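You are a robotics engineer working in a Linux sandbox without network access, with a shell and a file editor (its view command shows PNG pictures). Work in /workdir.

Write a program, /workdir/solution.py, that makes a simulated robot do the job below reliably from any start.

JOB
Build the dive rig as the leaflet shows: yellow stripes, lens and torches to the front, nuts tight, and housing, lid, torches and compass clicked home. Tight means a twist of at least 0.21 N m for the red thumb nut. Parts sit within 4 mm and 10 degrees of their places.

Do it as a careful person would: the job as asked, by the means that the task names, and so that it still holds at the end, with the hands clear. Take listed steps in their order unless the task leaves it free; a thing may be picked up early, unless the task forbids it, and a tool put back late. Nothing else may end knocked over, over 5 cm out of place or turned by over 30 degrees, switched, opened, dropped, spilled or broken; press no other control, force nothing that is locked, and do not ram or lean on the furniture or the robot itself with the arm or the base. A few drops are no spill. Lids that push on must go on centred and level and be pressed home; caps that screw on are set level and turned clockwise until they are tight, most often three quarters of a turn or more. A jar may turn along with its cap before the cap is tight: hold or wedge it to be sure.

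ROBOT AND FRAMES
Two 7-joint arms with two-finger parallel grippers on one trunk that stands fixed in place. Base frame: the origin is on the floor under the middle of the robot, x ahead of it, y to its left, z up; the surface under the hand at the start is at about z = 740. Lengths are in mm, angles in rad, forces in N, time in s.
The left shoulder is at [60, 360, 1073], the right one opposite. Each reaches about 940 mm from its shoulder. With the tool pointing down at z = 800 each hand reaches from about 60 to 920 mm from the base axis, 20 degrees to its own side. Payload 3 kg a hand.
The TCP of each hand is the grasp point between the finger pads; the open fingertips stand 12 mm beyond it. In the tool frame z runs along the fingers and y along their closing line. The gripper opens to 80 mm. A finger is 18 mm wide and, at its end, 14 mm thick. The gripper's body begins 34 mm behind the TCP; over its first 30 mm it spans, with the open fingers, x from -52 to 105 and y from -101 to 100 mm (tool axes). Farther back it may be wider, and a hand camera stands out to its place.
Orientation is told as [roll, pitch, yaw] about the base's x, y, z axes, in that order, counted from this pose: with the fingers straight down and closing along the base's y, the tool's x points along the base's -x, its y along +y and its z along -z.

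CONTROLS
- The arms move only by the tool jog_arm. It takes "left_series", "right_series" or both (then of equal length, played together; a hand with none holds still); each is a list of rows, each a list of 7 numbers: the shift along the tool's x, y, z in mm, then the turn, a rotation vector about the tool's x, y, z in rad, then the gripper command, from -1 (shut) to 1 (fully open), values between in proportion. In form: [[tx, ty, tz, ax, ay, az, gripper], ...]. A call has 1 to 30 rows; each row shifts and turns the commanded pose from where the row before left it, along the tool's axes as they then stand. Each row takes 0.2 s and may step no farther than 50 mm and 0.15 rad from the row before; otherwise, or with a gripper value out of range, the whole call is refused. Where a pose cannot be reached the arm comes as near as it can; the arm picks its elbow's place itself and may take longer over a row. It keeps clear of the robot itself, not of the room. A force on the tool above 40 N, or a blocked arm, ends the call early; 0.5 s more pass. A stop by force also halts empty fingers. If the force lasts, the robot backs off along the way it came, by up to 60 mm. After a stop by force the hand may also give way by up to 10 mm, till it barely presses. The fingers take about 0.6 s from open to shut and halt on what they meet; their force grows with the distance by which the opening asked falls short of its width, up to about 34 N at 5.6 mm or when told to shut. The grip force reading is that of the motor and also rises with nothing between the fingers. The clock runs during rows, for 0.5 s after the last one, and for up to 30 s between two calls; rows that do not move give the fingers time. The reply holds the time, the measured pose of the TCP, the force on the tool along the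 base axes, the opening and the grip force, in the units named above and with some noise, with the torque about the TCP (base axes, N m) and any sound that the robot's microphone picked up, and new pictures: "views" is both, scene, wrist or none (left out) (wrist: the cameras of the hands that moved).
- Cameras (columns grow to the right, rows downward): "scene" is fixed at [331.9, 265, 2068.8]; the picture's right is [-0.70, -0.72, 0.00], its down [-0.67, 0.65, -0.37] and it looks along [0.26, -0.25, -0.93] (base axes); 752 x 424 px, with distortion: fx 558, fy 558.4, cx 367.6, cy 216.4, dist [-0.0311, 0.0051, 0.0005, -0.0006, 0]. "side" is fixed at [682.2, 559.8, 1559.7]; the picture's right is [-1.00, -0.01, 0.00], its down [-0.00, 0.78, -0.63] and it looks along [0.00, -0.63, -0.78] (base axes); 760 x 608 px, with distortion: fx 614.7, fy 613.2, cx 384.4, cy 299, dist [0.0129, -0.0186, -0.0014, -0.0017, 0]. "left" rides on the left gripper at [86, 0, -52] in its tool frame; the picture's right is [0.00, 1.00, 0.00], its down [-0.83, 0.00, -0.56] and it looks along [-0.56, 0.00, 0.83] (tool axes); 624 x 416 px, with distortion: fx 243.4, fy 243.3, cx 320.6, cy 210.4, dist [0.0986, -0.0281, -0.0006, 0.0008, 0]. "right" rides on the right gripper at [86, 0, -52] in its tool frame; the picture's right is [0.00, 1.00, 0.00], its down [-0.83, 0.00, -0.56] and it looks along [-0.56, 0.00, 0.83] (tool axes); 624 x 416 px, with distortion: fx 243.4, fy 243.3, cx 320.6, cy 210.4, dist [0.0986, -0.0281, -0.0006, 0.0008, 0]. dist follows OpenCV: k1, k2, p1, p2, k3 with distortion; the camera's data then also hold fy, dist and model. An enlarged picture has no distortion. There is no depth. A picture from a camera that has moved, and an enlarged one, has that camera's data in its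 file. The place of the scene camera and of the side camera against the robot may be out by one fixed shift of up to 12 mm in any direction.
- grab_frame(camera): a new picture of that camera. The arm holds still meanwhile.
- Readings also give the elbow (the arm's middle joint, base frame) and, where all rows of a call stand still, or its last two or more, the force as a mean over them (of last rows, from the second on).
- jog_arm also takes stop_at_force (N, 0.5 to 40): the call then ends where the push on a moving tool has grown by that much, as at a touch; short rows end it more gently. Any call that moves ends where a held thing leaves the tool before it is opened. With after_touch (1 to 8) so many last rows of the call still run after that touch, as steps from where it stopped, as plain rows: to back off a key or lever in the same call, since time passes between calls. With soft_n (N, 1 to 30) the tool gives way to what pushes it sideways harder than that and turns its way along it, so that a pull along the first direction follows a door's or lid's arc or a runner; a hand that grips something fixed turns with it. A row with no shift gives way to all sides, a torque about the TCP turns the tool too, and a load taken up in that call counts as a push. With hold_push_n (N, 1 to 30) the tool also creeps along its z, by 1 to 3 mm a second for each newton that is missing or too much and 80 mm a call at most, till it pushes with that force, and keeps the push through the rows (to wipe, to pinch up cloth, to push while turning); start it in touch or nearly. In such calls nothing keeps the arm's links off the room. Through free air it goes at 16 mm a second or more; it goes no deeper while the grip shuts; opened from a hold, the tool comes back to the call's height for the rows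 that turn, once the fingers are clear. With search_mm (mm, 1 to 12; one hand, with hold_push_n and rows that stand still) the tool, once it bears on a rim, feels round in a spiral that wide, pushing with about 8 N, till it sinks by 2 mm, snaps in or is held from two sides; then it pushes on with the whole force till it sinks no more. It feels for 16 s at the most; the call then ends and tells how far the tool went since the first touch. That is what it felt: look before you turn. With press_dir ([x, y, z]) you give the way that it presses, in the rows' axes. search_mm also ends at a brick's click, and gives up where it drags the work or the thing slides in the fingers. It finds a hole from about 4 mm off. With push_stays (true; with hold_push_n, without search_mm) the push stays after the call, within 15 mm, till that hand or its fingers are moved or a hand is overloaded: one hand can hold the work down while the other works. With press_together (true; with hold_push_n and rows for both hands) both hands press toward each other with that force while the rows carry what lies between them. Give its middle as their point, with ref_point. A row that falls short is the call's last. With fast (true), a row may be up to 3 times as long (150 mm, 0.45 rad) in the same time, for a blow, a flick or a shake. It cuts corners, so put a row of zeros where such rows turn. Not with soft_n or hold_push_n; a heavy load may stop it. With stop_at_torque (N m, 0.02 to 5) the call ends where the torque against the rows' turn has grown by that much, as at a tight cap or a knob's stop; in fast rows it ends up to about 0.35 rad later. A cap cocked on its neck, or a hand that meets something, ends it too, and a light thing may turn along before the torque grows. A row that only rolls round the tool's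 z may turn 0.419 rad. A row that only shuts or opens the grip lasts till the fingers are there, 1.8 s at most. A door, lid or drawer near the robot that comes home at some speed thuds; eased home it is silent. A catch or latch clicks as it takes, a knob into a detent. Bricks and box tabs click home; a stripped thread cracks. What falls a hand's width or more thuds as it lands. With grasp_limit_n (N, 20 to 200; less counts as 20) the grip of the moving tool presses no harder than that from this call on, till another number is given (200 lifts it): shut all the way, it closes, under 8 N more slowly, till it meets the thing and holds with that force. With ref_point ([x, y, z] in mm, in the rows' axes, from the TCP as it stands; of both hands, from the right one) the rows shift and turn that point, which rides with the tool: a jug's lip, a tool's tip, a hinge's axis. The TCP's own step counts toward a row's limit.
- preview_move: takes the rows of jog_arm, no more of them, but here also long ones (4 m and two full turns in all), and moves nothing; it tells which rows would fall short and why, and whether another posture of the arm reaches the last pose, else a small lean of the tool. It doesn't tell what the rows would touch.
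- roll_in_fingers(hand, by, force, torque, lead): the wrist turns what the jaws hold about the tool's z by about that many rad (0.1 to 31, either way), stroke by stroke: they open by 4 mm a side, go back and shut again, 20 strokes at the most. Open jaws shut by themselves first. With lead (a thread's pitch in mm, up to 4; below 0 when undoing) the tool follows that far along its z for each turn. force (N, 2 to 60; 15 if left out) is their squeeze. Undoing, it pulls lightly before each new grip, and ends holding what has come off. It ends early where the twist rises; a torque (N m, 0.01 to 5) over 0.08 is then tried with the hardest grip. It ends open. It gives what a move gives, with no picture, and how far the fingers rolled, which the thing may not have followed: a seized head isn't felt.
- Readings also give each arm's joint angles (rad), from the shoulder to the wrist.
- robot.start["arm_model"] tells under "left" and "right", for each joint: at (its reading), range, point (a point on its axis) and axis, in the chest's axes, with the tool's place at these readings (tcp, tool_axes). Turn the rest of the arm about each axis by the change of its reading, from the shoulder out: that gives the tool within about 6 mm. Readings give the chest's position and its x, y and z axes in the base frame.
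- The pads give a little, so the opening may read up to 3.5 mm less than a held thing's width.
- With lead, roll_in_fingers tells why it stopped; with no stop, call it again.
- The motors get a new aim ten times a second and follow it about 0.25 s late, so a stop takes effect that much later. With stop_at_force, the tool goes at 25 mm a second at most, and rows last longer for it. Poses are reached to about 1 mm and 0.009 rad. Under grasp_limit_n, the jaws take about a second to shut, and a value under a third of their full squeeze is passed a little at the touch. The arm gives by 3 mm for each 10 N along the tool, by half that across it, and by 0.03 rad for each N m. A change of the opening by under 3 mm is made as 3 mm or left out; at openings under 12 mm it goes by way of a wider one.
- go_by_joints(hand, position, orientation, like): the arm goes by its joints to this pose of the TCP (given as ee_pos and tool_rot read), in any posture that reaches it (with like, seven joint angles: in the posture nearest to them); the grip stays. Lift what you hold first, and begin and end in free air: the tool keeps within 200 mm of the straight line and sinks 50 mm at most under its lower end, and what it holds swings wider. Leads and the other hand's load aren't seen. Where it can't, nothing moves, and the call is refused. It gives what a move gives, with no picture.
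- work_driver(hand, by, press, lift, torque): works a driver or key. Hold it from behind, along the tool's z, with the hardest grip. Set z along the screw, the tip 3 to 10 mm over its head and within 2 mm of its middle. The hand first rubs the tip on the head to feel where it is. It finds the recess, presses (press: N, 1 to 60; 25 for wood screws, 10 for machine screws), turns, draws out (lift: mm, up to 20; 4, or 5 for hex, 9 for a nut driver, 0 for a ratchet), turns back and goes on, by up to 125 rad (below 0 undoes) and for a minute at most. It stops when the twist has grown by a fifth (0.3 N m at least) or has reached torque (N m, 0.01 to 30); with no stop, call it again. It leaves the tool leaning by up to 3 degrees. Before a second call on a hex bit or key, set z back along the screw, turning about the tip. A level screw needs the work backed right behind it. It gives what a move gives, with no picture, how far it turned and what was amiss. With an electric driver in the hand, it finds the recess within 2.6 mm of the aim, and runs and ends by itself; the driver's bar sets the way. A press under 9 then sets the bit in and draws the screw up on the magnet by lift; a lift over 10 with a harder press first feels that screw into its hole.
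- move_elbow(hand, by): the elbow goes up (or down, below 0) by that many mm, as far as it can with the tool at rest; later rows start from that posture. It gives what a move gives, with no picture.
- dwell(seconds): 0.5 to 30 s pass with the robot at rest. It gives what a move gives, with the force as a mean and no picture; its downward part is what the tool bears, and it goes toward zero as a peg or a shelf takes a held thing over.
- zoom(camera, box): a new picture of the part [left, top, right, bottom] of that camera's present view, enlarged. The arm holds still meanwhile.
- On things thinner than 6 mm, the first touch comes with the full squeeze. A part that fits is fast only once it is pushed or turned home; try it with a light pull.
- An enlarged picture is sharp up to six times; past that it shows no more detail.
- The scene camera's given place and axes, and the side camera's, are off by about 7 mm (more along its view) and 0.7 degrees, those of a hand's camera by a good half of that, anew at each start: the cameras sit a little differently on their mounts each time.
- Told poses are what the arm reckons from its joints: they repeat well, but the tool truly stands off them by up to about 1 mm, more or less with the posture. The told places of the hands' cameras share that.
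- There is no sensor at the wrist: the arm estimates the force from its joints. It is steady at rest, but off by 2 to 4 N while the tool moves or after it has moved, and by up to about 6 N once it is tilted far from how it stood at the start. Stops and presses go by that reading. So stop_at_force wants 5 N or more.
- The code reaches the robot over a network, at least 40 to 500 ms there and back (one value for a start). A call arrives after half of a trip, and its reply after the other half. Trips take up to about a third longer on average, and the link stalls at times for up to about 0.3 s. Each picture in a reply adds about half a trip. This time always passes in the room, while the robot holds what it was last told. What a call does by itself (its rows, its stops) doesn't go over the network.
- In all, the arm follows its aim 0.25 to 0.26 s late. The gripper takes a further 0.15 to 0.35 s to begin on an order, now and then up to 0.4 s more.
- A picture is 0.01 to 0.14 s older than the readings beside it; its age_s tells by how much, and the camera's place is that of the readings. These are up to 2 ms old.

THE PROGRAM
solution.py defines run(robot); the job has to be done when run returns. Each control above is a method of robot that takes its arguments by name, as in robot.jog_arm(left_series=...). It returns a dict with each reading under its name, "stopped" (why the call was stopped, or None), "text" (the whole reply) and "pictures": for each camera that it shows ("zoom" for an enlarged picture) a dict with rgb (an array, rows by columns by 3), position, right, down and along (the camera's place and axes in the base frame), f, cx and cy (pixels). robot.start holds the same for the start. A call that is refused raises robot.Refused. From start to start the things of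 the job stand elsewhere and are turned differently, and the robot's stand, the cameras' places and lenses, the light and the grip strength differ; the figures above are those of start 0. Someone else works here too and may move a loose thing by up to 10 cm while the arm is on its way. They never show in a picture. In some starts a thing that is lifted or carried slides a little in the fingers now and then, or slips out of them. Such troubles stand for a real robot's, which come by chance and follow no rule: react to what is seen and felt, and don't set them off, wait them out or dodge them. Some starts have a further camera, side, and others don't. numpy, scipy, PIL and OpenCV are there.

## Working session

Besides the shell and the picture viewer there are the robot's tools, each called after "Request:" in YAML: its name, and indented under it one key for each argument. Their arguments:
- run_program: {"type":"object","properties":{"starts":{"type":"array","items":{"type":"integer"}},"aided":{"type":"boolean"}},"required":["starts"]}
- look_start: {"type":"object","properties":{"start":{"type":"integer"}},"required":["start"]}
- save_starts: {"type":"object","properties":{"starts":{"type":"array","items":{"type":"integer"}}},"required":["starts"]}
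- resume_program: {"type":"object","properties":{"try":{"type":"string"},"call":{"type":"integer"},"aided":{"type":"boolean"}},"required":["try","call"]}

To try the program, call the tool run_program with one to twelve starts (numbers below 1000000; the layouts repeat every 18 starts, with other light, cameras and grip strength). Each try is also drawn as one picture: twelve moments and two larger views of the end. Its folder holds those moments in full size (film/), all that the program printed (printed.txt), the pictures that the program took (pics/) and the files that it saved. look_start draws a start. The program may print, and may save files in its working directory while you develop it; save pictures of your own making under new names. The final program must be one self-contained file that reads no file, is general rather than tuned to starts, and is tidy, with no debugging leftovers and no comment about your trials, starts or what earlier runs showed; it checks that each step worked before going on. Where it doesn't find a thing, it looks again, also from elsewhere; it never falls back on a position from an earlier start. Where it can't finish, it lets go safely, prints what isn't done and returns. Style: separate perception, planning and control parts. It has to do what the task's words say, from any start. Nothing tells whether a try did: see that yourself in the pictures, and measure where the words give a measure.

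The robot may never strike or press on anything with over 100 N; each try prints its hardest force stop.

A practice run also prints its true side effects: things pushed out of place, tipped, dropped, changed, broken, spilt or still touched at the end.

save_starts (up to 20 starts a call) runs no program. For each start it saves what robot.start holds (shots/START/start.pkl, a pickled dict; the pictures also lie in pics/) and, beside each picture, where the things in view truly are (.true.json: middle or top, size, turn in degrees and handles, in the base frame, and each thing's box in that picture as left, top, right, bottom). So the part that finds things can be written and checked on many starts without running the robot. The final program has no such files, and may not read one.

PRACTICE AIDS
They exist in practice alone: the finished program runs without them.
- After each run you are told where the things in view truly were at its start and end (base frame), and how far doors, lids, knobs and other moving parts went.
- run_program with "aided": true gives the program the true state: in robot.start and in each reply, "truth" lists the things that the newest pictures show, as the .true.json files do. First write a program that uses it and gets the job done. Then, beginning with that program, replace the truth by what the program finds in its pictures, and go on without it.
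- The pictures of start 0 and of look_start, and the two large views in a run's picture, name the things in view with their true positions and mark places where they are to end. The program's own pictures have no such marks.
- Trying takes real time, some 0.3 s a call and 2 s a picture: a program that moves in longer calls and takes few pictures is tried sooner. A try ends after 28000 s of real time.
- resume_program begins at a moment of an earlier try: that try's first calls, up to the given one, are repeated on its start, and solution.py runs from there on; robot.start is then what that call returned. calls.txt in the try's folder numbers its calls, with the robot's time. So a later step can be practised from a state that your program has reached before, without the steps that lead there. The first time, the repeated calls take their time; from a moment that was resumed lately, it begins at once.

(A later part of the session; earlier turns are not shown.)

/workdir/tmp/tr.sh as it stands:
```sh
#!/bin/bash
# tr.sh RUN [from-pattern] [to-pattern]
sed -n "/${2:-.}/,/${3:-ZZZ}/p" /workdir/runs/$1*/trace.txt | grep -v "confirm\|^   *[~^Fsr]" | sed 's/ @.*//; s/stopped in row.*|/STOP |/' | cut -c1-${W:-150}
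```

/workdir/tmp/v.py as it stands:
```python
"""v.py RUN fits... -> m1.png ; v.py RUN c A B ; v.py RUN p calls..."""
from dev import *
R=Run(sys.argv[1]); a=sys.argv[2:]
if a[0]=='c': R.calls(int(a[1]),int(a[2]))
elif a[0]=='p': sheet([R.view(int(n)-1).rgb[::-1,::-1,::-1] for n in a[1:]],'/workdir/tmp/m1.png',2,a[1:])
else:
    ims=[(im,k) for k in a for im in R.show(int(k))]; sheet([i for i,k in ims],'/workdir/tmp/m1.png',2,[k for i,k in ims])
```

Request:
run_program:
  starts: [1,2,3,5]

```text
start 1: the program ran to its end; ended at 1311 s after 544 calls; force stops 0; side effects: none; picture: runs/018_start1/film.png
truly, at the start (base frame, mm): blue rig base middle [728.0, 23.0, 805.0], turned -179.0 degrees; steel trim weight middle [810.0, 121.0, 746.0], turned -112.0 degrees; black hand grip middle [846.0, 307.0, 786.0], turned -148.0 degrees; steel trim weight middle [631.0, 123.0, 746.0], turned 47.0 degrees; black hand grip middle [709.0, 161.0, 782.0], turned -122.0 degrees; white rig camera middle [866.0, 118.0, 762.0], turned 92.0 degrees; orange slide filter middle [635.0, 233.0, 766.0], turned -92.0 degrees; blue top bar middle [723.0, -357.0, 771.0], turned 0.0 degrees; yellow float middle [686.0, -146.0, 762.0], turned 51.0 degrees; yellow float middle [741.0, -275.0, 766.0], turned -90.0 degrees; open-top rig housing middle [752.0, 342.0, 763.0], turned -92.0 degrees; teal housing lid middle [627.0, 346.0, 752.0], turned -92.0 degrees; red thumb nut middle [673.0, -207.0, 752.0], turned -90.0 degrees; red thumb nut middle [673.0, -275.0, 752.0], turned -90.0 degrees; black dive torch middle [819.0, -213.0, 779.0], turned -90.0 degrees; black dive torch middle [819.0, -281.0, 779.0], turned -90.0 degrees
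truly, at the end (base frame, mm): blue rig base middle [472.0, 2.0, 805.0], turned -91.0 degrees; steel trim weight middle [469.0, -90.0, 758.0], turned 111.0 degrees; black hand grip middle [469.0, -90.0, 806.0], turned 32.0 degrees; steel trim weight middle [474.0, 94.0, 758.0], turned 15.0 degrees; black hand grip middle [475.0, 94.0, 806.0], turned -123.0 degrees; white rig camera middle [476.0, 3.0, 778.0], turned -89.0 degrees; orange slide filter middle [453.0, 2.0, 785.0], turned 89.0 degrees; blue top bar middle [472.0, 1.0, 865.0], turned -92.0 degrees; yellow float middle [686.0, -146.0, 762.0], turned 51.0 degrees; yellow float middle [741.0, -275.0, 766.0], turned -90.0 degrees; open-top rig housing middle [472.0, 2.0, 771.0], turned -91.0 degrees; teal housing lid middle [476.0, 2.0, 798.0], turned -91.0 degrees; red thumb nut middle [470.0, -90.0, 864.0], turned -166.0 degrees; red thumb nut middle [475.0, 94.0, 864.0], turned -178.0 degrees; black dive torch middle [819.0, -213.0, 779.0], turned -90.0 degrees; black dive torch middle [819.0, -281.0, 779.0], turned -90.0 degrees
GAVE UP no nut was found
calls 544 t 1310.3 cpu 64

start 2: the program ran to its end; ended at 1069 s after 600 calls; force stops 0; side effects: none; picture: runs/018_start2/film.png
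truly, at the start (base frame, mm): blue rig base middle [643.0, -13.0, 805.0], turned -135.0 degrees; steel trim weight middle [773.0, 219.0, 750.0], turned -90.0 degrees; black hand grip middle [800.0, 334.0, 786.0], turned -51.0 degrees; steel trim weight middle [684.0, 205.0, 750.0], turned -67.0 degrees; black hand grip middle [681.0, 136.0, 782.0], turned -9.0 degrees; white rig camera middle [641.0, 344.0, 766.0], turned 92.0 degrees; orange slide filter middle [585.0, 223.0, 766.0], turned -90.0 degrees; blue top bar middle [653.0, -399.0, 768.0], turned -9.0 degrees; yellow float middle [691.0, -207.0, 766.0], turned -90.0 degrees; yellow float middle [691.0, -275.0, 766.0], turned -90.0 degrees; open-top rig housing middle [698.0, 335.0, 763.0], turned -90.0 degrees; teal housing lid middle [573.0, 335.0, 752.0], turned -90.0 degrees; red thumb nut middle [623.0, -207.0, 752.0], turned -90.0 degrees; red thumb nut middle [623.0, -275.0, 752.0], turned -90.0 degrees; black dive torch middle [769.0, -213.0, 779.0], turned -90.0 degrees; black dive torch middle [769.0, -281.0, 779.0], turned -90.0 degrees
truly, at the end (base frame, mm): blue rig base middle [420.0, 0.0, 805.0], turned -90.0 degrees; steel trim weight middle [421.0, -91.0, 758.0], turned 63.0 degrees; black hand grip middle [421.0, -92.0, 806.0], turned -45.0 degrees; steel trim weight middle [419.0, 93.0, 758.0], turned -142.0 degrees; black hand grip middle [420.0, 92.0, 806.0], turned -8.0 degrees; white rig camera middle [424.0, 1.0, 778.0], turned -91.0 degrees; orange slide filter middle [400.0, 0.0, 785.0], turned 90.0 degrees; blue top bar middle [488.0, 2.0, 757.0], turned -90.0 degrees; yellow float middle [691.0, -207.0, 766.0], turned -90.0 degrees; yellow float middle [691.0, -275.0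, 766.0], turned -90.0 degrees; open-top rig housing middle [419.0, 0.0, 771.0], turned -90.0 degrees; teal housing lid middle [424.0, 0.0, 798.0], turned 90.0 degrees; red thumb nut middle [433.0, -238.0, 748.0], turned -48.0 degrees; red thumb nut middle [623.0, -275.0, 752.0], turned -90.0 degrees; black dive torch middle [769.0, -213.0, 779.0], turned -90.0 degrees; black dive torch middle [769.0, -281.0, 779.0], turned -90.0 degrees
GAVE UP the nut did not come up with the hand
calls 600 t 1069.2 cpu 107

start 3: the program ran to its end; ended at 622 s after 341 calls; force stops 0; side effects: none; picture: runs/018_start3/film.png
truly, at the start (base frame, mm): blue rig base middle [631.0, -19.0, 805.0], turned -4.0 degrees; steel trim weight middle [629.0, 190.0, 750.0], turned -115.0 degrees; black hand grip middle [608.0, 114.0, 782.0], turned 145.0 degrees; steel trim weight middle [775.0, 187.0, 750.0], turned -20.0 degrees; black hand grip middle [757.0, 269.0, 786.0], turned -156.0 degrees; white rig camera middle [626.0, 294.0, 766.0], turned -89.0 degrees; orange slide filter middle [577.0, 182.0, 766.0], turned -89.0 degrees; blue top bar middle [673.0, -407.0, 771.0], turned 0.0 degrees; yellow float middle [567.0, -178.0, 762.0], turned -144.0 degrees; yellow float middle [691.0, -325.0, 766.0], turned -90.0 degrees; open-top rig housing middle [689.0, 295.0, 763.0], turned -89.0 degrees; teal housing lid middle [564.0, 293.0, 752.0], turned -89.0 degrees; red thumb nut middle [623.0, -257.0, 752.0], turned -90.0 degrees; red thumb nut middle [637.0, -339.0, 752.0], turned 105.0 degrees; black dive torch middle [769.0, -263.0, 779.0], turned -90.0 degrees; black dive torch middle [769.0, -331.0, 779.0], turned -90.0 degrees
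truly, at the end (base frame, mm): blue rig base middle [413.0, 0.0, 805.0], turned -90.0 degrees; steel trim weight middle [414.0, -92.0, 758.0], turned 36.0 degrees; black hand grip middle [682.0, 96.0, 754.0], turned 76.0 degrees; steel trim weight middle [412.0, 92.0, 758.0], turned 1.0 degrees; black hand grip middle [413.0, 92.0, 806.0], turned -155.0 degrees; white rig camera middle [418.0, 0.0, 778.0], turned -91.0 degrees; orange slide filter middle [394.0, 0.0, 785.0], turned 90.0 degrees; blue top bar middle [673.0, -407.0, 771.0], turned 0.0 degrees; yellow float middle [567.0, -178.0, 762.0], turned -144.0 degrees; yellow float middle [691.0, -325.0, 766.0], turned -90.0 degrees; open-top rig housing middle [412.0, 0.0, 771.0], turned -90.0 degrees; teal housing lid middle [417.0, 0.0, 798.0], turned 90.0 degrees; red thumb nut middle [623.0, -257.0, 752.0], turned -90.0 degrees; red thumb nut middle [637.0, -339.0, 752.0], turned 105.0 degrees; black dive torch middle [769.0, -263.0, 779.0], turned -90.0 degrees; black dive torch middle [769.0, -331.0, 779.0], turned -90.0 degrees
GAVE UP no grip was found
calls 341 t 621.8 cpu 67

start 5: the program ran to its end; ended at 1022 s after 529 calls; force stops 0; side effects: lr nut0 is still touched; picture: runs/018_start5/film.png
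truly, at the start (base frame, mm): blue rig base middle [694.0, 55.0, 805.0], turned -20.0 degrees; steel trim weight middle [834.0, 271.0, 750.0], turned -90.0 degrees; black hand grip middle [760.0, 275.0, 786.0], turned -54.0 degrees; steel trim weight middle [841.0, 190.0, 746.0], turned 56.0 degrees; black hand grip middle [640.0, 174.0, 782.0], turned -70.0 degrees; white rig camera middle [696.0, 387.0, 766.0], turned -90.0 degrees; orange slide filter middle [646.0, 275.0, 766.0], turned -90.0 degrees; blue top bar middle [727.0, -313.0, 771.0], turned 3.0 degrees; yellow float middle [624.0, -72.0, 762.0], turned -63.0 degrees; yellow float middle [727.0, -190.0, 766.0], turned -110.0 degrees; open-top rig housing middle [759.0, 387.0, 763.0], turned -90.0 degrees; teal housing lid middle [634.0, 387.0, 752.0], turned -90.0 degrees; red thumb nut middle [670.0, -166.0, 752.0], turned -87.0 degrees; red thumb nut middle [673.0, -234.0, 752.0], turned -87.0 degrees; black dive torch middle [816.0, -165.0, 779.0], turned -87.0 degrees; black dive torch middle [819.0, -233.0, 779.0], turned -87.0 degrees
truly, at the end (base frame, mm): blue rig base middle [482.0, 1.0, 805.0], turned -90.0 degrees; steel trim weight middle [482.0, 93.0, 758.0], turned 60.0 degrees; black hand grip middle [482.0, -91.0, 806.0], turned -54.0 degrees; steel trim weight middle [483.0, -91.0, 758.0], turned 55.0 degrees; black hand grip middle [482.0, 93.0, 806.0], turned -71.0 degrees; white rig camera middle [486.0, 0.0, 778.0], turned -90.0 degrees; orange slide filter middle [462.0, 1.0, 785.0], turned 90.0 degrees; blue top bar middle [482.0, 1.0, 865.0], turned -90.0 degrees; yellow float middle [624.0, -72.0, 762.0], turned -63.0 degrees; yellow float middle [727.0, -190.0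, 766.0], turned -110.0 degrees; open-top rig housing middle [481.0, 1.0, 771.0], turned -90.0 degrees; teal housing lid middle [486.0, 1.0, 798.0], turned 90.0 degrees; red thumb nut middle [483.0, 92.0, 893.0], turned -176.0 degrees; red thumb nut middle [482.0, 93.0, 864.0], turned -167.0 degrees; black dive torch middle [816.0, -165.0, 779.0], turned -87.0 degrees; black dive torch middle [819.0, -233.0, 779.0], turned -87.0 degrees
GAVE UP the nut does not go in
calls 529 t 1021.8 cpu 77
```

```bash
cd /workdir; ls -l --time-style=full-iso runs/018_*/log.pkl runs/018_*/solution.py | awk '{print $7,$9}' | cut -c1-8,19-; for s in 1 2 3 5; do echo "--- $s"; grep -h "=====\|TROUBLE\|  !\|GAVE\|above\|Error" runs/018_start$s/trace.txt | sed 's/ @.*//; s/stopped in row.*|/STOP |/' | grep -v "STOP | $" | cut -c1-210 | awk '/=====/{printf "%s ", $3"("$4")"; next}{print "\n" $0}' | grep -v '^$'; done
```

```text
20:59:00 runs/018_start1/log.pkl
20:20:22 runs/018_start1/solution.py
20:45:53 runs/018_start2/log.pkl
20:20:21 runs/018_start2/solution.py
20:33:04 runs/018_start3/log.pkl
20:20:20 runs/018_start3/solution.py
20:52:43 runs/018_start5/log.pkl
20:20:21 runs/018_start5/solution.py
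--- 1
base(t=33.7) 0_housing(t=85.2) 
[60]    ! jog_arm 129.30 STOP | heard: snap
[64] above housing #156 e0.64 c0.70 n1096 in1.0 x=-0.047,-0.1,0.14,0.002,-0.006,0.001
1_camera(t=133.7) 2_lid(t=181.2) 
[104]    ! jog_arm 225.60 STOP | heard: snap
3_filter(t=229.3) 4_weight(t=268.6) 5_weight(t=312.7) 6_grip(t=354.1) 7_grip(t=397.1) 8_bar(t=442.1) 
[242] TROUBLE the bar is not home
9_nut(t=549.3) 
[340]    ! roll_in_fingers 746.50 the twist at the wrist rose to the torque asked for | fingers rolled: 7.767 / strokes: 7 / stopped: the twist at the wrist rose to the torque asked for
10_nut(t=748.4) 
[412]    ! roll_in_fingers 934.30 it turns too hard, or the strokes slip, at about 0.59 N m | fingers rolled: 7.121 / strokes: 7 / stopped: it turns too hard, or the strokes slip, at about 0.59 N m
[413]    ! roll_in_fingers 986.90  | fingers rolled: 12.008 / strokes: 5
[414]    ! roll_in_fingers 1050.60  | fingers rolled: 12.008 / strokes: 8
[414] TROUBLE the nut does not get tight
[448] TROUBLE no nut was found
[480] TROUBLE no nut was found
[512] TROUBLE no nut was found
[544] TROUBLE no nut was found
GAVE UP no nut was found
--- 2
base(t=28.4) 
[58] TROUBLE no base was found
[90] TROUBLE no base was found
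0_housing(t=209.4) 
[166]    ! jog_arm 325.30 STOP | heard: snap
1_camera(t=328.5) 2_lid(t=371.4) 
[214]    ! jog_arm 413.40 STOP | heard: snap
3_filter(t=416.6) 4_weight(t=453.2) 5_weight(t=492.1) 6_grip(t=529.5) 7_grip(t=566.0) 8_bar(t=601.2) 
[331] TROUBLE the hand met something on its way to the bar
[343] TROUBLE the right arm did not get through (stopped in row 4 (right hand): the held thing left the tool; the commanded pose is now the measured one)
[472] TROUBLE the bar could not be taken
[592] TROUBLE the bar could not be taken
[600] TROUBLE the nut did not come up with the hand
GAVE UP the nut did not come up with the hand
--- 3
base(t=29.2) 0_housing(t=72.6) 
[60]    ! jog_arm 116.20 STOP | heard: snap
[64] above housing #166 e0.67 c0.75 n1102 in1.0 x=-0.06,-0.069,-7.72,-0.001,-0.009,-0.003
1_camera(t=119.8) 2_lid(t=160.5) 
[104]    ! jog_arm 202.90 STOP | heard: snap
3_filter(t=206.0) 4_weight(t=246.1) 5_weight(t=297.2) 6_grip(t=335.7) 7_grip(t=373.7) 
[210] TROUBLE the left arm did not get through (stopped in row 6 (left hand): the held thing left the tool; the commanded pose is now the measured one)
[245] TROUBLE no grip was found
[277] TROUBLE no grip was found
[309] TROUBLE no grip was found
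[341] TROUBLE no grip was found
GAVE UP no grip was found
--- 5
base(t=25.3) 0_housing(t=74.2) 
[56] TROUBLE the housing has slid too far in the fingers
[82]    ! jog_arm 154.40 STOP | heard: snap
[86] above housing #191 e0.65 c0.74 n1092 in1.0 x=-0.032,-0.039,0.21,0.009,-0.006,-0.002
1_camera(t=157.5) 2_lid(t=195.5) 
[126]    ! jog_arm 236.10 STOP | heard: snap
3_filter(t=239.0) 4_weight(t=307.6) 5_weight(t=347.8) 6_grip(t=397.2) 7_grip(t=429.5) 8_bar(t=462.9) 9_nut(t=509.9) 
[359]    ! roll_in_fingers 676.90  | fingers rolled: 12.008 / strokes: 5
[360]    ! roll_in_fingers 738.50  | fingers rolled: 12.008 / strokes: 5
[361]    ! roll_in_fingers 798.10  | fingers rolled: 12.008 / strokes: 6
[361] TROUBLE the nut does not get tight
[400] TROUBLE the nut does not go in
[443] TROUBLE the nut does not go in
[486] TROUBLE the nut does not go in
[529] TROUBLE the nut does not go in
GAVE UP the nut does not go in
```

```bash
cd /workdir; W=200 tmp/tr.sh 018_start5 "===== 9_nut" "does not get tight" | tail -14; W=200 tmp/tr.sh 018_start1 "===== 9_nut" "does not get tight" | grep "stroke\|seated\|inserted\|rig"; cd tmp; python v.py 018_start5 c 340 361 | cut -c1-170;  python v.py 018_start1 c 405 414 | cut -c1-170
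```

```text
[304] drop 0.00 0.00
[307]    ! jog_arm 539.20 STOP | 
[307] inserted 7.30 [0.1 0.2 1.7] 0.50
[314] stroke 27.55 None
[321] stroke 23.16 None
[328] stroke 18.77 None
[335] stroke 14.39 None
[342] stroke 9.99 None
[349] stroke 5.61 None
[356] stroke 1.20 None
[359]    ! roll_in_fingers 676.90  | fingers rolled: 12.008 / strokes: 5
[360]    ! roll_in_fingers 738.50  | fingers rolled: 12.008 / strokes: 5
[361]    ! roll_in_fingers 798.10  | fingers rolled: 12.008 / strokes: 6
[361] TROUBLE the nut does not get tight
[273] take nut right [ 672.11 -275.62  759.88    0.52    0.      0.  ] 46 [ -2.9 -13.4]
[282] rig #251 e0.64 c0.84 n1724 in1.0 x=-0.59,-0.11,0.014,0.005
[285] rig #253 e0.69 c0.89 n1303 in1.0 x=0.66,-0.22,-0.41,-0.005
[288] inserted 8.10 [-0.9  3.3  1.8] 0.50
[295] stroke 27.56 None
[302] stroke 23.17 None
[309] stroke 18.75 None
[316] stroke 14.32 None
[323] stroke 9.88 None
[330] stroke 5.47 None
[337] stroke 1.05 None
[340]    ! roll_in_fingers 746.50 the twist at the wrist rose to the torque asked for | fingers rolled: 7.767 / strokes: 7 / stopped: the twist at the wrist rose to the torque asked for
[343] rig #254 e0.70 c0.83 n1515 in0.8 x=0.31,0.89,0.22,-0.012
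[343] seated nut #255 e0.75 c0.91 n258 in1.0 x=-0.9,-0.96,0.7,-0.006,0
[345] take nut right [ 673.08 -207.06  759.98    1.31    0.      0.  ] 46 [ -3.  -17.3]
[354] rig #262 e0.70 c0.84 n1442 in1.0 x=-0.11,-0.019,-0.25,0.002
[357] rig #264 e0.67 c0.84 n1221 in1.0 x=-0.31,-0.17,0.14,0.001
[360] inserted 7.80 [2.1 0.4 1. ] 1.50
[367] stroke 27.08 None
[374] stroke 22.16 None
[381] stroke 17.26 None
[388] stroke 12.34 None
[395] stroke 7.43 None
[402] stroke 2.54 None
[409] stroke 0.07 None
[412]    ! roll_in_fingers 934.30 it turns too hard, or the strokes slip, at about 0.59 N m | fingers rolled: 7.121 / strokes: 7 / stopped: it turns too hard, or the strokes slip, at about 0.59 N m
[413]    ! roll_in_fingers 986.90  | fingers rolled: 12.008 / strokes: 5
[414]    ! roll_in_fingers 1050.60  | fingers rolled: 12.008 / strokes: 8
340 jog_ r 2 [0. 0. 0.]  t 591.4 [481.6, 92.5, 872.8] [0.0, -0.002, -2.415] F [1.0, 0.4, 0.6] M [0.0, 0.35, -0.13] w 29.0 
341 jog_ r 1 [0. 0. 1.]  t 592.4 [481.6, 92.5, 872.8] [0.002, -0.002, -2.415] F [0.7, -0.4, 2.9] M [0.01, 0.37, -0.15] w 29.0 
342 jog_ r 13 [0. 0. 0.]  t 596.8 [482.3, 92.2, 871.9] [0.002, 0.007, -0.947] F [-0.4, 0.5, 0.3] M [-0.04, 0.03, 0.09] w 28.7 
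343 jog_ r 2 [0. 0. 0.]  t 598.1 [482.3, 92.2, 871.9] [0.002, 0.007, -0.946] F [0.4, 0.2, 0.3] M [-0.04, 0.11, 0.11] w 35.7 
344 jog_ r 1 [ 0.1 -0.  -1.2]  t 598.9 [482.3, 92.6, 873.2] [-0.004, -0.003, -0.946] F [0.3, 1.0, 0.3] M [0.06, 0.0, 0.03] w 35.7 
345 jog_ r 13 [0. 0. 0.]  t 602.1 [482.4, 92.5, 873.3] [0.003, 0.001, -2.407] F [1.1, 0.8, 0.4] M [-0.06, 0.08, -0.02] w 35.7 
346 jog_ r 1 [-0.3  0.1  0.2]  t 602.8 [482.0, 91.6, 873.0] [0.003, 0.0, -2.414] F [2.1, 1.8, 0.5] M [-0.17, 0.25, 0.04] w 35.7 
347 jog_ r 2 [0. 0. 0.]  t 604.0 [481.5, 92.1, 873.0] [0.004, -0.005, -2.412] F [1.1, 1.4, 1.2] M [-0.02, 0.22, -0.02] w 29.0 
348 jog_ r 1 [ 0. -0.  1.]  t 604.8 [481.5, 92.1, 873.0] [0.005, -0.005, -2.41] F [-0.9, 1.4, 3.1] M [0.0, 0.23, -0.01] w 29.0 
349 jog_ r 13 [0. 0. 0.]  t 607.9 [481.6, 92.4, 872.2] [-0.002, 0.002, -0.941] F [0.1, 0.4, 1.5] M [-0.13, 0.22, 0.04] w 28.7 
350 jog_ r 2 [0. 0. 0.]  t 609.3 [481.7, 92.4, 872.3] [-0.002, 0.002, -0.941] F [0.9, 0.5, 1.5] M [-0.15, 0.26, 0.05] w 35.7 
351 jog_ r 1 [-0.4  0.3 -0.8]  t 610.1 [482.4, 91.9, 873.2] [0.0, 0.002, -0.941] F [0.8, 1.7, 1.7] M [-0.28, 0.15, -0.09] w 35.7 
352 jog_ r 13 [0. 0. 0.]  t 613.2 [481.9, 92.2, 872.8] [0.005, 0.002, -2.412] F [0.7, 0.4, -0.1] M [-0.02, 0.23, 0.07] w 35.7 
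353 jog_ r 1 [ 0.3  0.2 -0.3]  t 614.0 [482.4, 91.9, 872.9] [-0.003, 0.0, -2.417] F [1.0, 0.6, 0.2] M [-0.11, 0.23, 0.02] w 35.7 
354 jog_ r 2 [0. 0. 0.]  t 615.6 [481.4, 92.7, 873.0] [-0.005, -0.002, -2.426] F [-2.3, 2.1, 1.0] M [0.03, 0.02, 0.07] w 28.7 
355 jog_ r 1 [0. 0. 1.]  t 616.3 [481.4, 92.7, 873.0] [-0.007, 0.0, -2.426] F [-2.0, 0.7, 3.0] M [0.04, 0.06, 0.04] w 28.7 
356 jog_ r 13 [0. 0. 0.]  t 619.5 [482.5, 92.6, 872.3] [-0.002, 0.007, -0.954] F [3.9, 5.6, -0.2] M [-0.12, 0.3, 0.01] w 28.7 
357 jog_ r 2 [0. 0. 0.]  t 620.7 [482.7, 92.1, 872.5] [-0.002, 0.007, -0.948] F [0.8, -0.3, 0.5] M [0.06, 0.16, 0.05] w 35.7 
358 jog_ r 1 [ 0.4 -0.3 -0.6]  t 621.4 [482.5, 92.2, 872.5] [0.0, -0.002, -0.947] F [1.2, 0.5, 0.4] M [0.03, 0.12, 0.08] w 35.7 
359 roll r 1 [0 0 0]  t 676.9 [481.5, 92.7, 872.6] [-0.011, 0.007, -0.387] F [1.3, 0.4, -0.2] M [0.17, 0.19, -0.03] w 44.1 
360 roll r 1 [0 0 0]  t 738.5 [481.4, 92.9, 872.8] [-0.009, 0.015, 0.187] F [2.3, 0.7, -0.5] M [-0.05, 0.21, 0.24] w 45.2 
361 roll r 1 [0 0 0]  t 798.1 [481.4, 92.7, 872.0] [0.011, 0.026, 0.761] F [1.6, 0.6, -0.8] M [0.05, 0.18, 0.03] w 45.2 
405 jog_ r 14 [0. 0. 0.]  t 874.2 [472.7, -90.4, 872.9] [0.002, 0.003, -2.368] F [1.5, 0.1, -0.2] M [0.01, 0.2, 0.21] w 36.5 
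406 jog_ r 1 [ 0.8 -0.6 -0.1]  t 875.2 [472.4, -88.4, 872.8] [-0.004, -0.005, -2.374] F [1.5, 0.5, -0.1] M [0.11, 0.31, 0.19] w 36.5 
407 jog_ r 2 [0. 0. 0.]  t 876.8 [473.3, -89.0, 873.0] [-0.004, -0.004, -2.375] F [3.5, -0.8, 0.3] M [0.03, 0.31, 0.19] w 29.3 
408 jog_ r 1 [0. 0. 1.]  t 877.9 [473.3, -89.0, 873.0] [-0.004, -0.004, -2.375] F [3.2, -1.8, 2.5] M [0.09, 0.34, 0.16] w 29.3 
409 jog_ r 8 [0. 0. 0.]  t 880.5 [472.9, -89.4, 872.3] [0.004, 0.002, 1.372] F [3.3, -0.7, 2.0] M [-0.07, 0.11, 0.31] w 29.3 
410 jog_ r 2 [0. 0. 0.]  t 882.4 [472.9, -89.4, 872.3] [0.005, 0.002, 1.372] F [1.3, 1.8, -0.7] M [0.01, 0.11, 0.28] w 36.5 
411 jog_ r 1 [-0.   0.1 -0.7]  t 883.5 [472.1, -88.8, 872.2] [0.005, 0.002, 1.372] F [1.5, 0.8, -0.9] M [0.13, 0.16, 0.31] w 36.5 
412 roll r 1 [0 0 0]  t 934.3 [472.7, -89.4, 872.5] [-0.002, 0.002, -0.162] F [1.1, 1.0, -0.9] M [0.1, 0.15, 0.21] w 45.2 STOP
413 roll r 1 [0 0 0]  t 986.9 [471.6, -89.5, 872.3] [0.0, -0.007, 0.421] F [1.2, 1.2, 1.2] M [0.1, 0.05, 0.18] w 44.8 
414 roll r 1 [0 0 0]  t 1050.6 [469.9, -89.6, 872.7] [0.0, 0.002, 1.018] F [1.7, -0.1, 0.2] M [0.12, 0.28, 0.11] w 44.5 
```

```bash
cd /workdir; W=180 tmp/tr.sh 018_start3 "===== 7_grip" "no grip was" ; W=180 tmp/tr.sh 018_start2 "===== 8_bar" "could not be" | head -40; cd tmp; python v.py 018_start3 c 206 213 | cut -c1-170; python v.py 018_start2 c 339 346 | cut -c1-170
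```

```text
[201] ===== 7_grip t=373.7 cpu 48
[201] plan grip True 0.60 0.00
[203] take grip left [606.68 114.36 819.31   0.     0.     0.  ] 45 [-62.3 -96.6]
[208] gripped 28.10 [0.  0.  0.7]
[210]    ! jog_arm 390.70 STOP | 
[210] TROUBLE the left arm did not get through (stopped in row 6 (left hand): the held thing left the tool; the commanded pose is now the measured one)
[245] TROUBLE no grip was found
[323] ===== 8_bar t=601.2 cpu 63
[323] plan bar True 4.30 0.00
[326] take bar right [ 651.09 -396.17  757.31    2.98   -0.04   -0.12] 52 [  0.7 -32.6]
[331] TROUBLE the hand met something on its way to the bar
[331] plan bar True 10.10 0.00
[333] take bar right [ 653.17 -397.58  762.3     3.02   -0.19   -0.24] 43 [  0.2 -22. ]
[338] gripped 35.70 [-0.3  0.3 -0.2]
[343]    ! jog_arm 651.70 STOP | 
[343] TROUBLE the right arm did not get through (stopped in row 4 (right hand): the held thing left the tool; the commanded pose is now the measured one)
[351] found bar #307 e0.82 c0.88 n651 in1.0 x=-3.77,-1.9,-9.31,-0.032,0.006,-0.002
[354] take nut right [ 623.56 -206.75  758.43    2.09    0.15    0.  ] 46 [-0.2 -8.7]
[359] gripped 29.30 [0.7 0.1 0.6]
[362] held nut #314 e0.81 c1.00 n109 in1.0 x=-0.99,-0.13,0.67,0,0.004,-0
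[364] set down [ 0.4  0.3 -1. ] 2.40
[369] take nut right [ 420.93 -249.41  754.38    2.62    0.15    0.  ] 46 [ -0.1 -39. ]
[374] gripped 29.30 [-0.5  0.7  0.3]
[377] held nut #318 e0.82 c1.00 n109 in1.0 x=-0.98,-0.11,0.81,0.001,0.001,-0
[379]    ! jog_arm 721.30 STOP | 
[379] set down [-0.5 -0.3 -1.2] 1.70
[384] take nut right [ 420.38 -250.14  754.39    2.62    0.15    0.  ] 46 [ -0.1 -39. ]
[389] gripped 29.40 [ 0.4 -0.1  0.8]
[392] held nut #322 e0.83 c1.00 n109 in1.0 x=-1.06,-0.12,0.68,0,0.006,-0
[394]    ! jog_arm 745.10 STOP | 
[394] set down [ 0.1  0.4 -1. ] 1.00
[399] take nut right [ 420.39 -249.36  754.39    2.62    0.15    0.  ] 46 [ -0.1 -39. ]
[404] gripped 29.30 [ 0.2 -0.4  0.2]
[407] held nut #326 e0.83 c0.99 n110 in1.0 x=-1.01,-0.12,0.78,0.001,0.006,-0
[409]    ! jog_arm 769.10 STOP | 
[409] set down [-0.   0.5 -1.3] 1.30
[414] take nut right [ 420.68 -249.63  754.38    2.62    0.15    0.  ] 46 [ -0.1 -39. ]
[419] gripped 29.30 [-0.4 -0.1  0.1]
[422] held nut #330 e0.83 c1.00 n110 in1.0 x=-0.98,-0.14,0.89,0.001,0.003,-0
[424] set down [ 0.3  0.4 -1.1] 4.00
[429] take nut right [ 420.72 -249.64  754.4     2.62    0.15    0.  ] 46 [ -0.2 -39. ]
[434] gripped 29.30 [-0.5 -0.1  0.3]
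[437] held nut #334 e0.84 c1.00 n110 in1.0 x=-0.96,-0.14,0.67,0,0.005,-0
[439] set down [ 0.1  0.1 -1.3] 3.80
[444] take nut right [ 420.68 -250.21  754.39    2.62    0.15    0.  ] 46 [ -0.1 -39. ]
[449] gripped 29.40 [0.9 0.3 0.6]
[452] held nut #338 e0.82 c1.00 n109 in1.0 x=-1.12,-0.087,0.45,0.002,0.009,0
207 jog_ l 12 [ 0.6 -0.2 22. ] 9.0 t 385.5 [606.3, 113.9, 819.4] [-0.005, 0.0, 0.0] F [0.5, 0.7, 1.0] M [-0.11, 0.15, 0.03] w 45.0 
208 jog_ l 2 [0. 0. 0.]  t 387.5 [606.5, 114.2, 819.6] [-0.005, 0.0, 0.0] F [0.6, 0.8, 1.5] M [-0.17, 0.17, -0.03] w 28.1 
209 jog_ l 4 [  0.   -0.1 -20. ]  t 389.0 [606.1, 114.1, 838.9] [-0.005, 0.0, 0.0] F [0.9, -0.4, 0.1] M [-0.03, 0.27, -0.09] w 28.1 
210 jog_ l 16 [ 192.8 -205.7 -128.2]  t 390.7 [606.1, 114.8, 958.0] [-0.007, -0.005, 0.0] F [1.0, -0.2, 0.8] M [0.04, 0.23, 0.0] w 0.0 STOP
211 jog_ l 2 [0. 0. 0.]  t 391.8 [606.3, 114.8, 957.9] [-0.005, -0.003, 0.0] F [0.8, -0.2, 0.3] M [0.05, 0.2, -0.01] w 0.0 
212 jog_ l 2 [0. 0. 0.]  t 392.9 [606.2, 114.8, 957.9] [-0.005, -0.003, 0.0] F [0.7, -0.2, 0.2] M [0.05, 0.2, -0.01] w 0.0 
213 jog_ l 2 [0. 0. 0.]  t 394.7 [606.2, 114.8, 957.9] [-0.005, -0.003, 0.0] F [0.6, 0.0, 0.2] M [0.02, 0.18, -0.02] w 80.1 
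339 jog_ r 4 [ -3.6  -5.  -19. ]  t 645.0 [652.2, -397.8, 782.6] [-0.258, -0.18, 3.021] F [0.9, 0.3, -1.1] M [0.0, 0.2, -0.13] w 35.7 
340 jog_ r 20 [-358.  -189.8  -31.2]  t 649.8 [526.1, -0.1, 909.6] [0.004, -0.157, 1.585] F [0.9, 0.8, -0.6] M [-0.09, 0.12, 0.14] w 35.5 
343 jog_ r 8 [ -2.7 210.5   1.8]  t 651.7 [442.9, 0.3, 909.0] [-0.002, -0.152, 1.578] F [1.4, -1.6, 0.7] M [0.23, 0.32, 0.26] w 0.0 STOP
344 jog_ r 2 [0. 0. 0.]  t 652.8 [442.9, 0.3, 909.0] [0.002, -0.152, 1.578] F [0.9, -1.4, 0.9] M [0.2, 0.23, 0.28] w 0.0 
345 jog_ r 4 [ -4.7   0.1 -30.6]  t 654.4 [442.4, 0.2, 940.3] [0.002, -0.152, 1.578] F [1.4, 0.1, 1.7] M [-0.14, 0.05, 0.06] w 0.0 
346 jog_ r 2 [0. 0. 0.]  t 656.1 [442.4, 0.2, 940.3] [0.002, -0.152, 1.578] F [1.5, 0.3, 1.8] M [-0.17, 0.07, 0.06] w 79.8 
```

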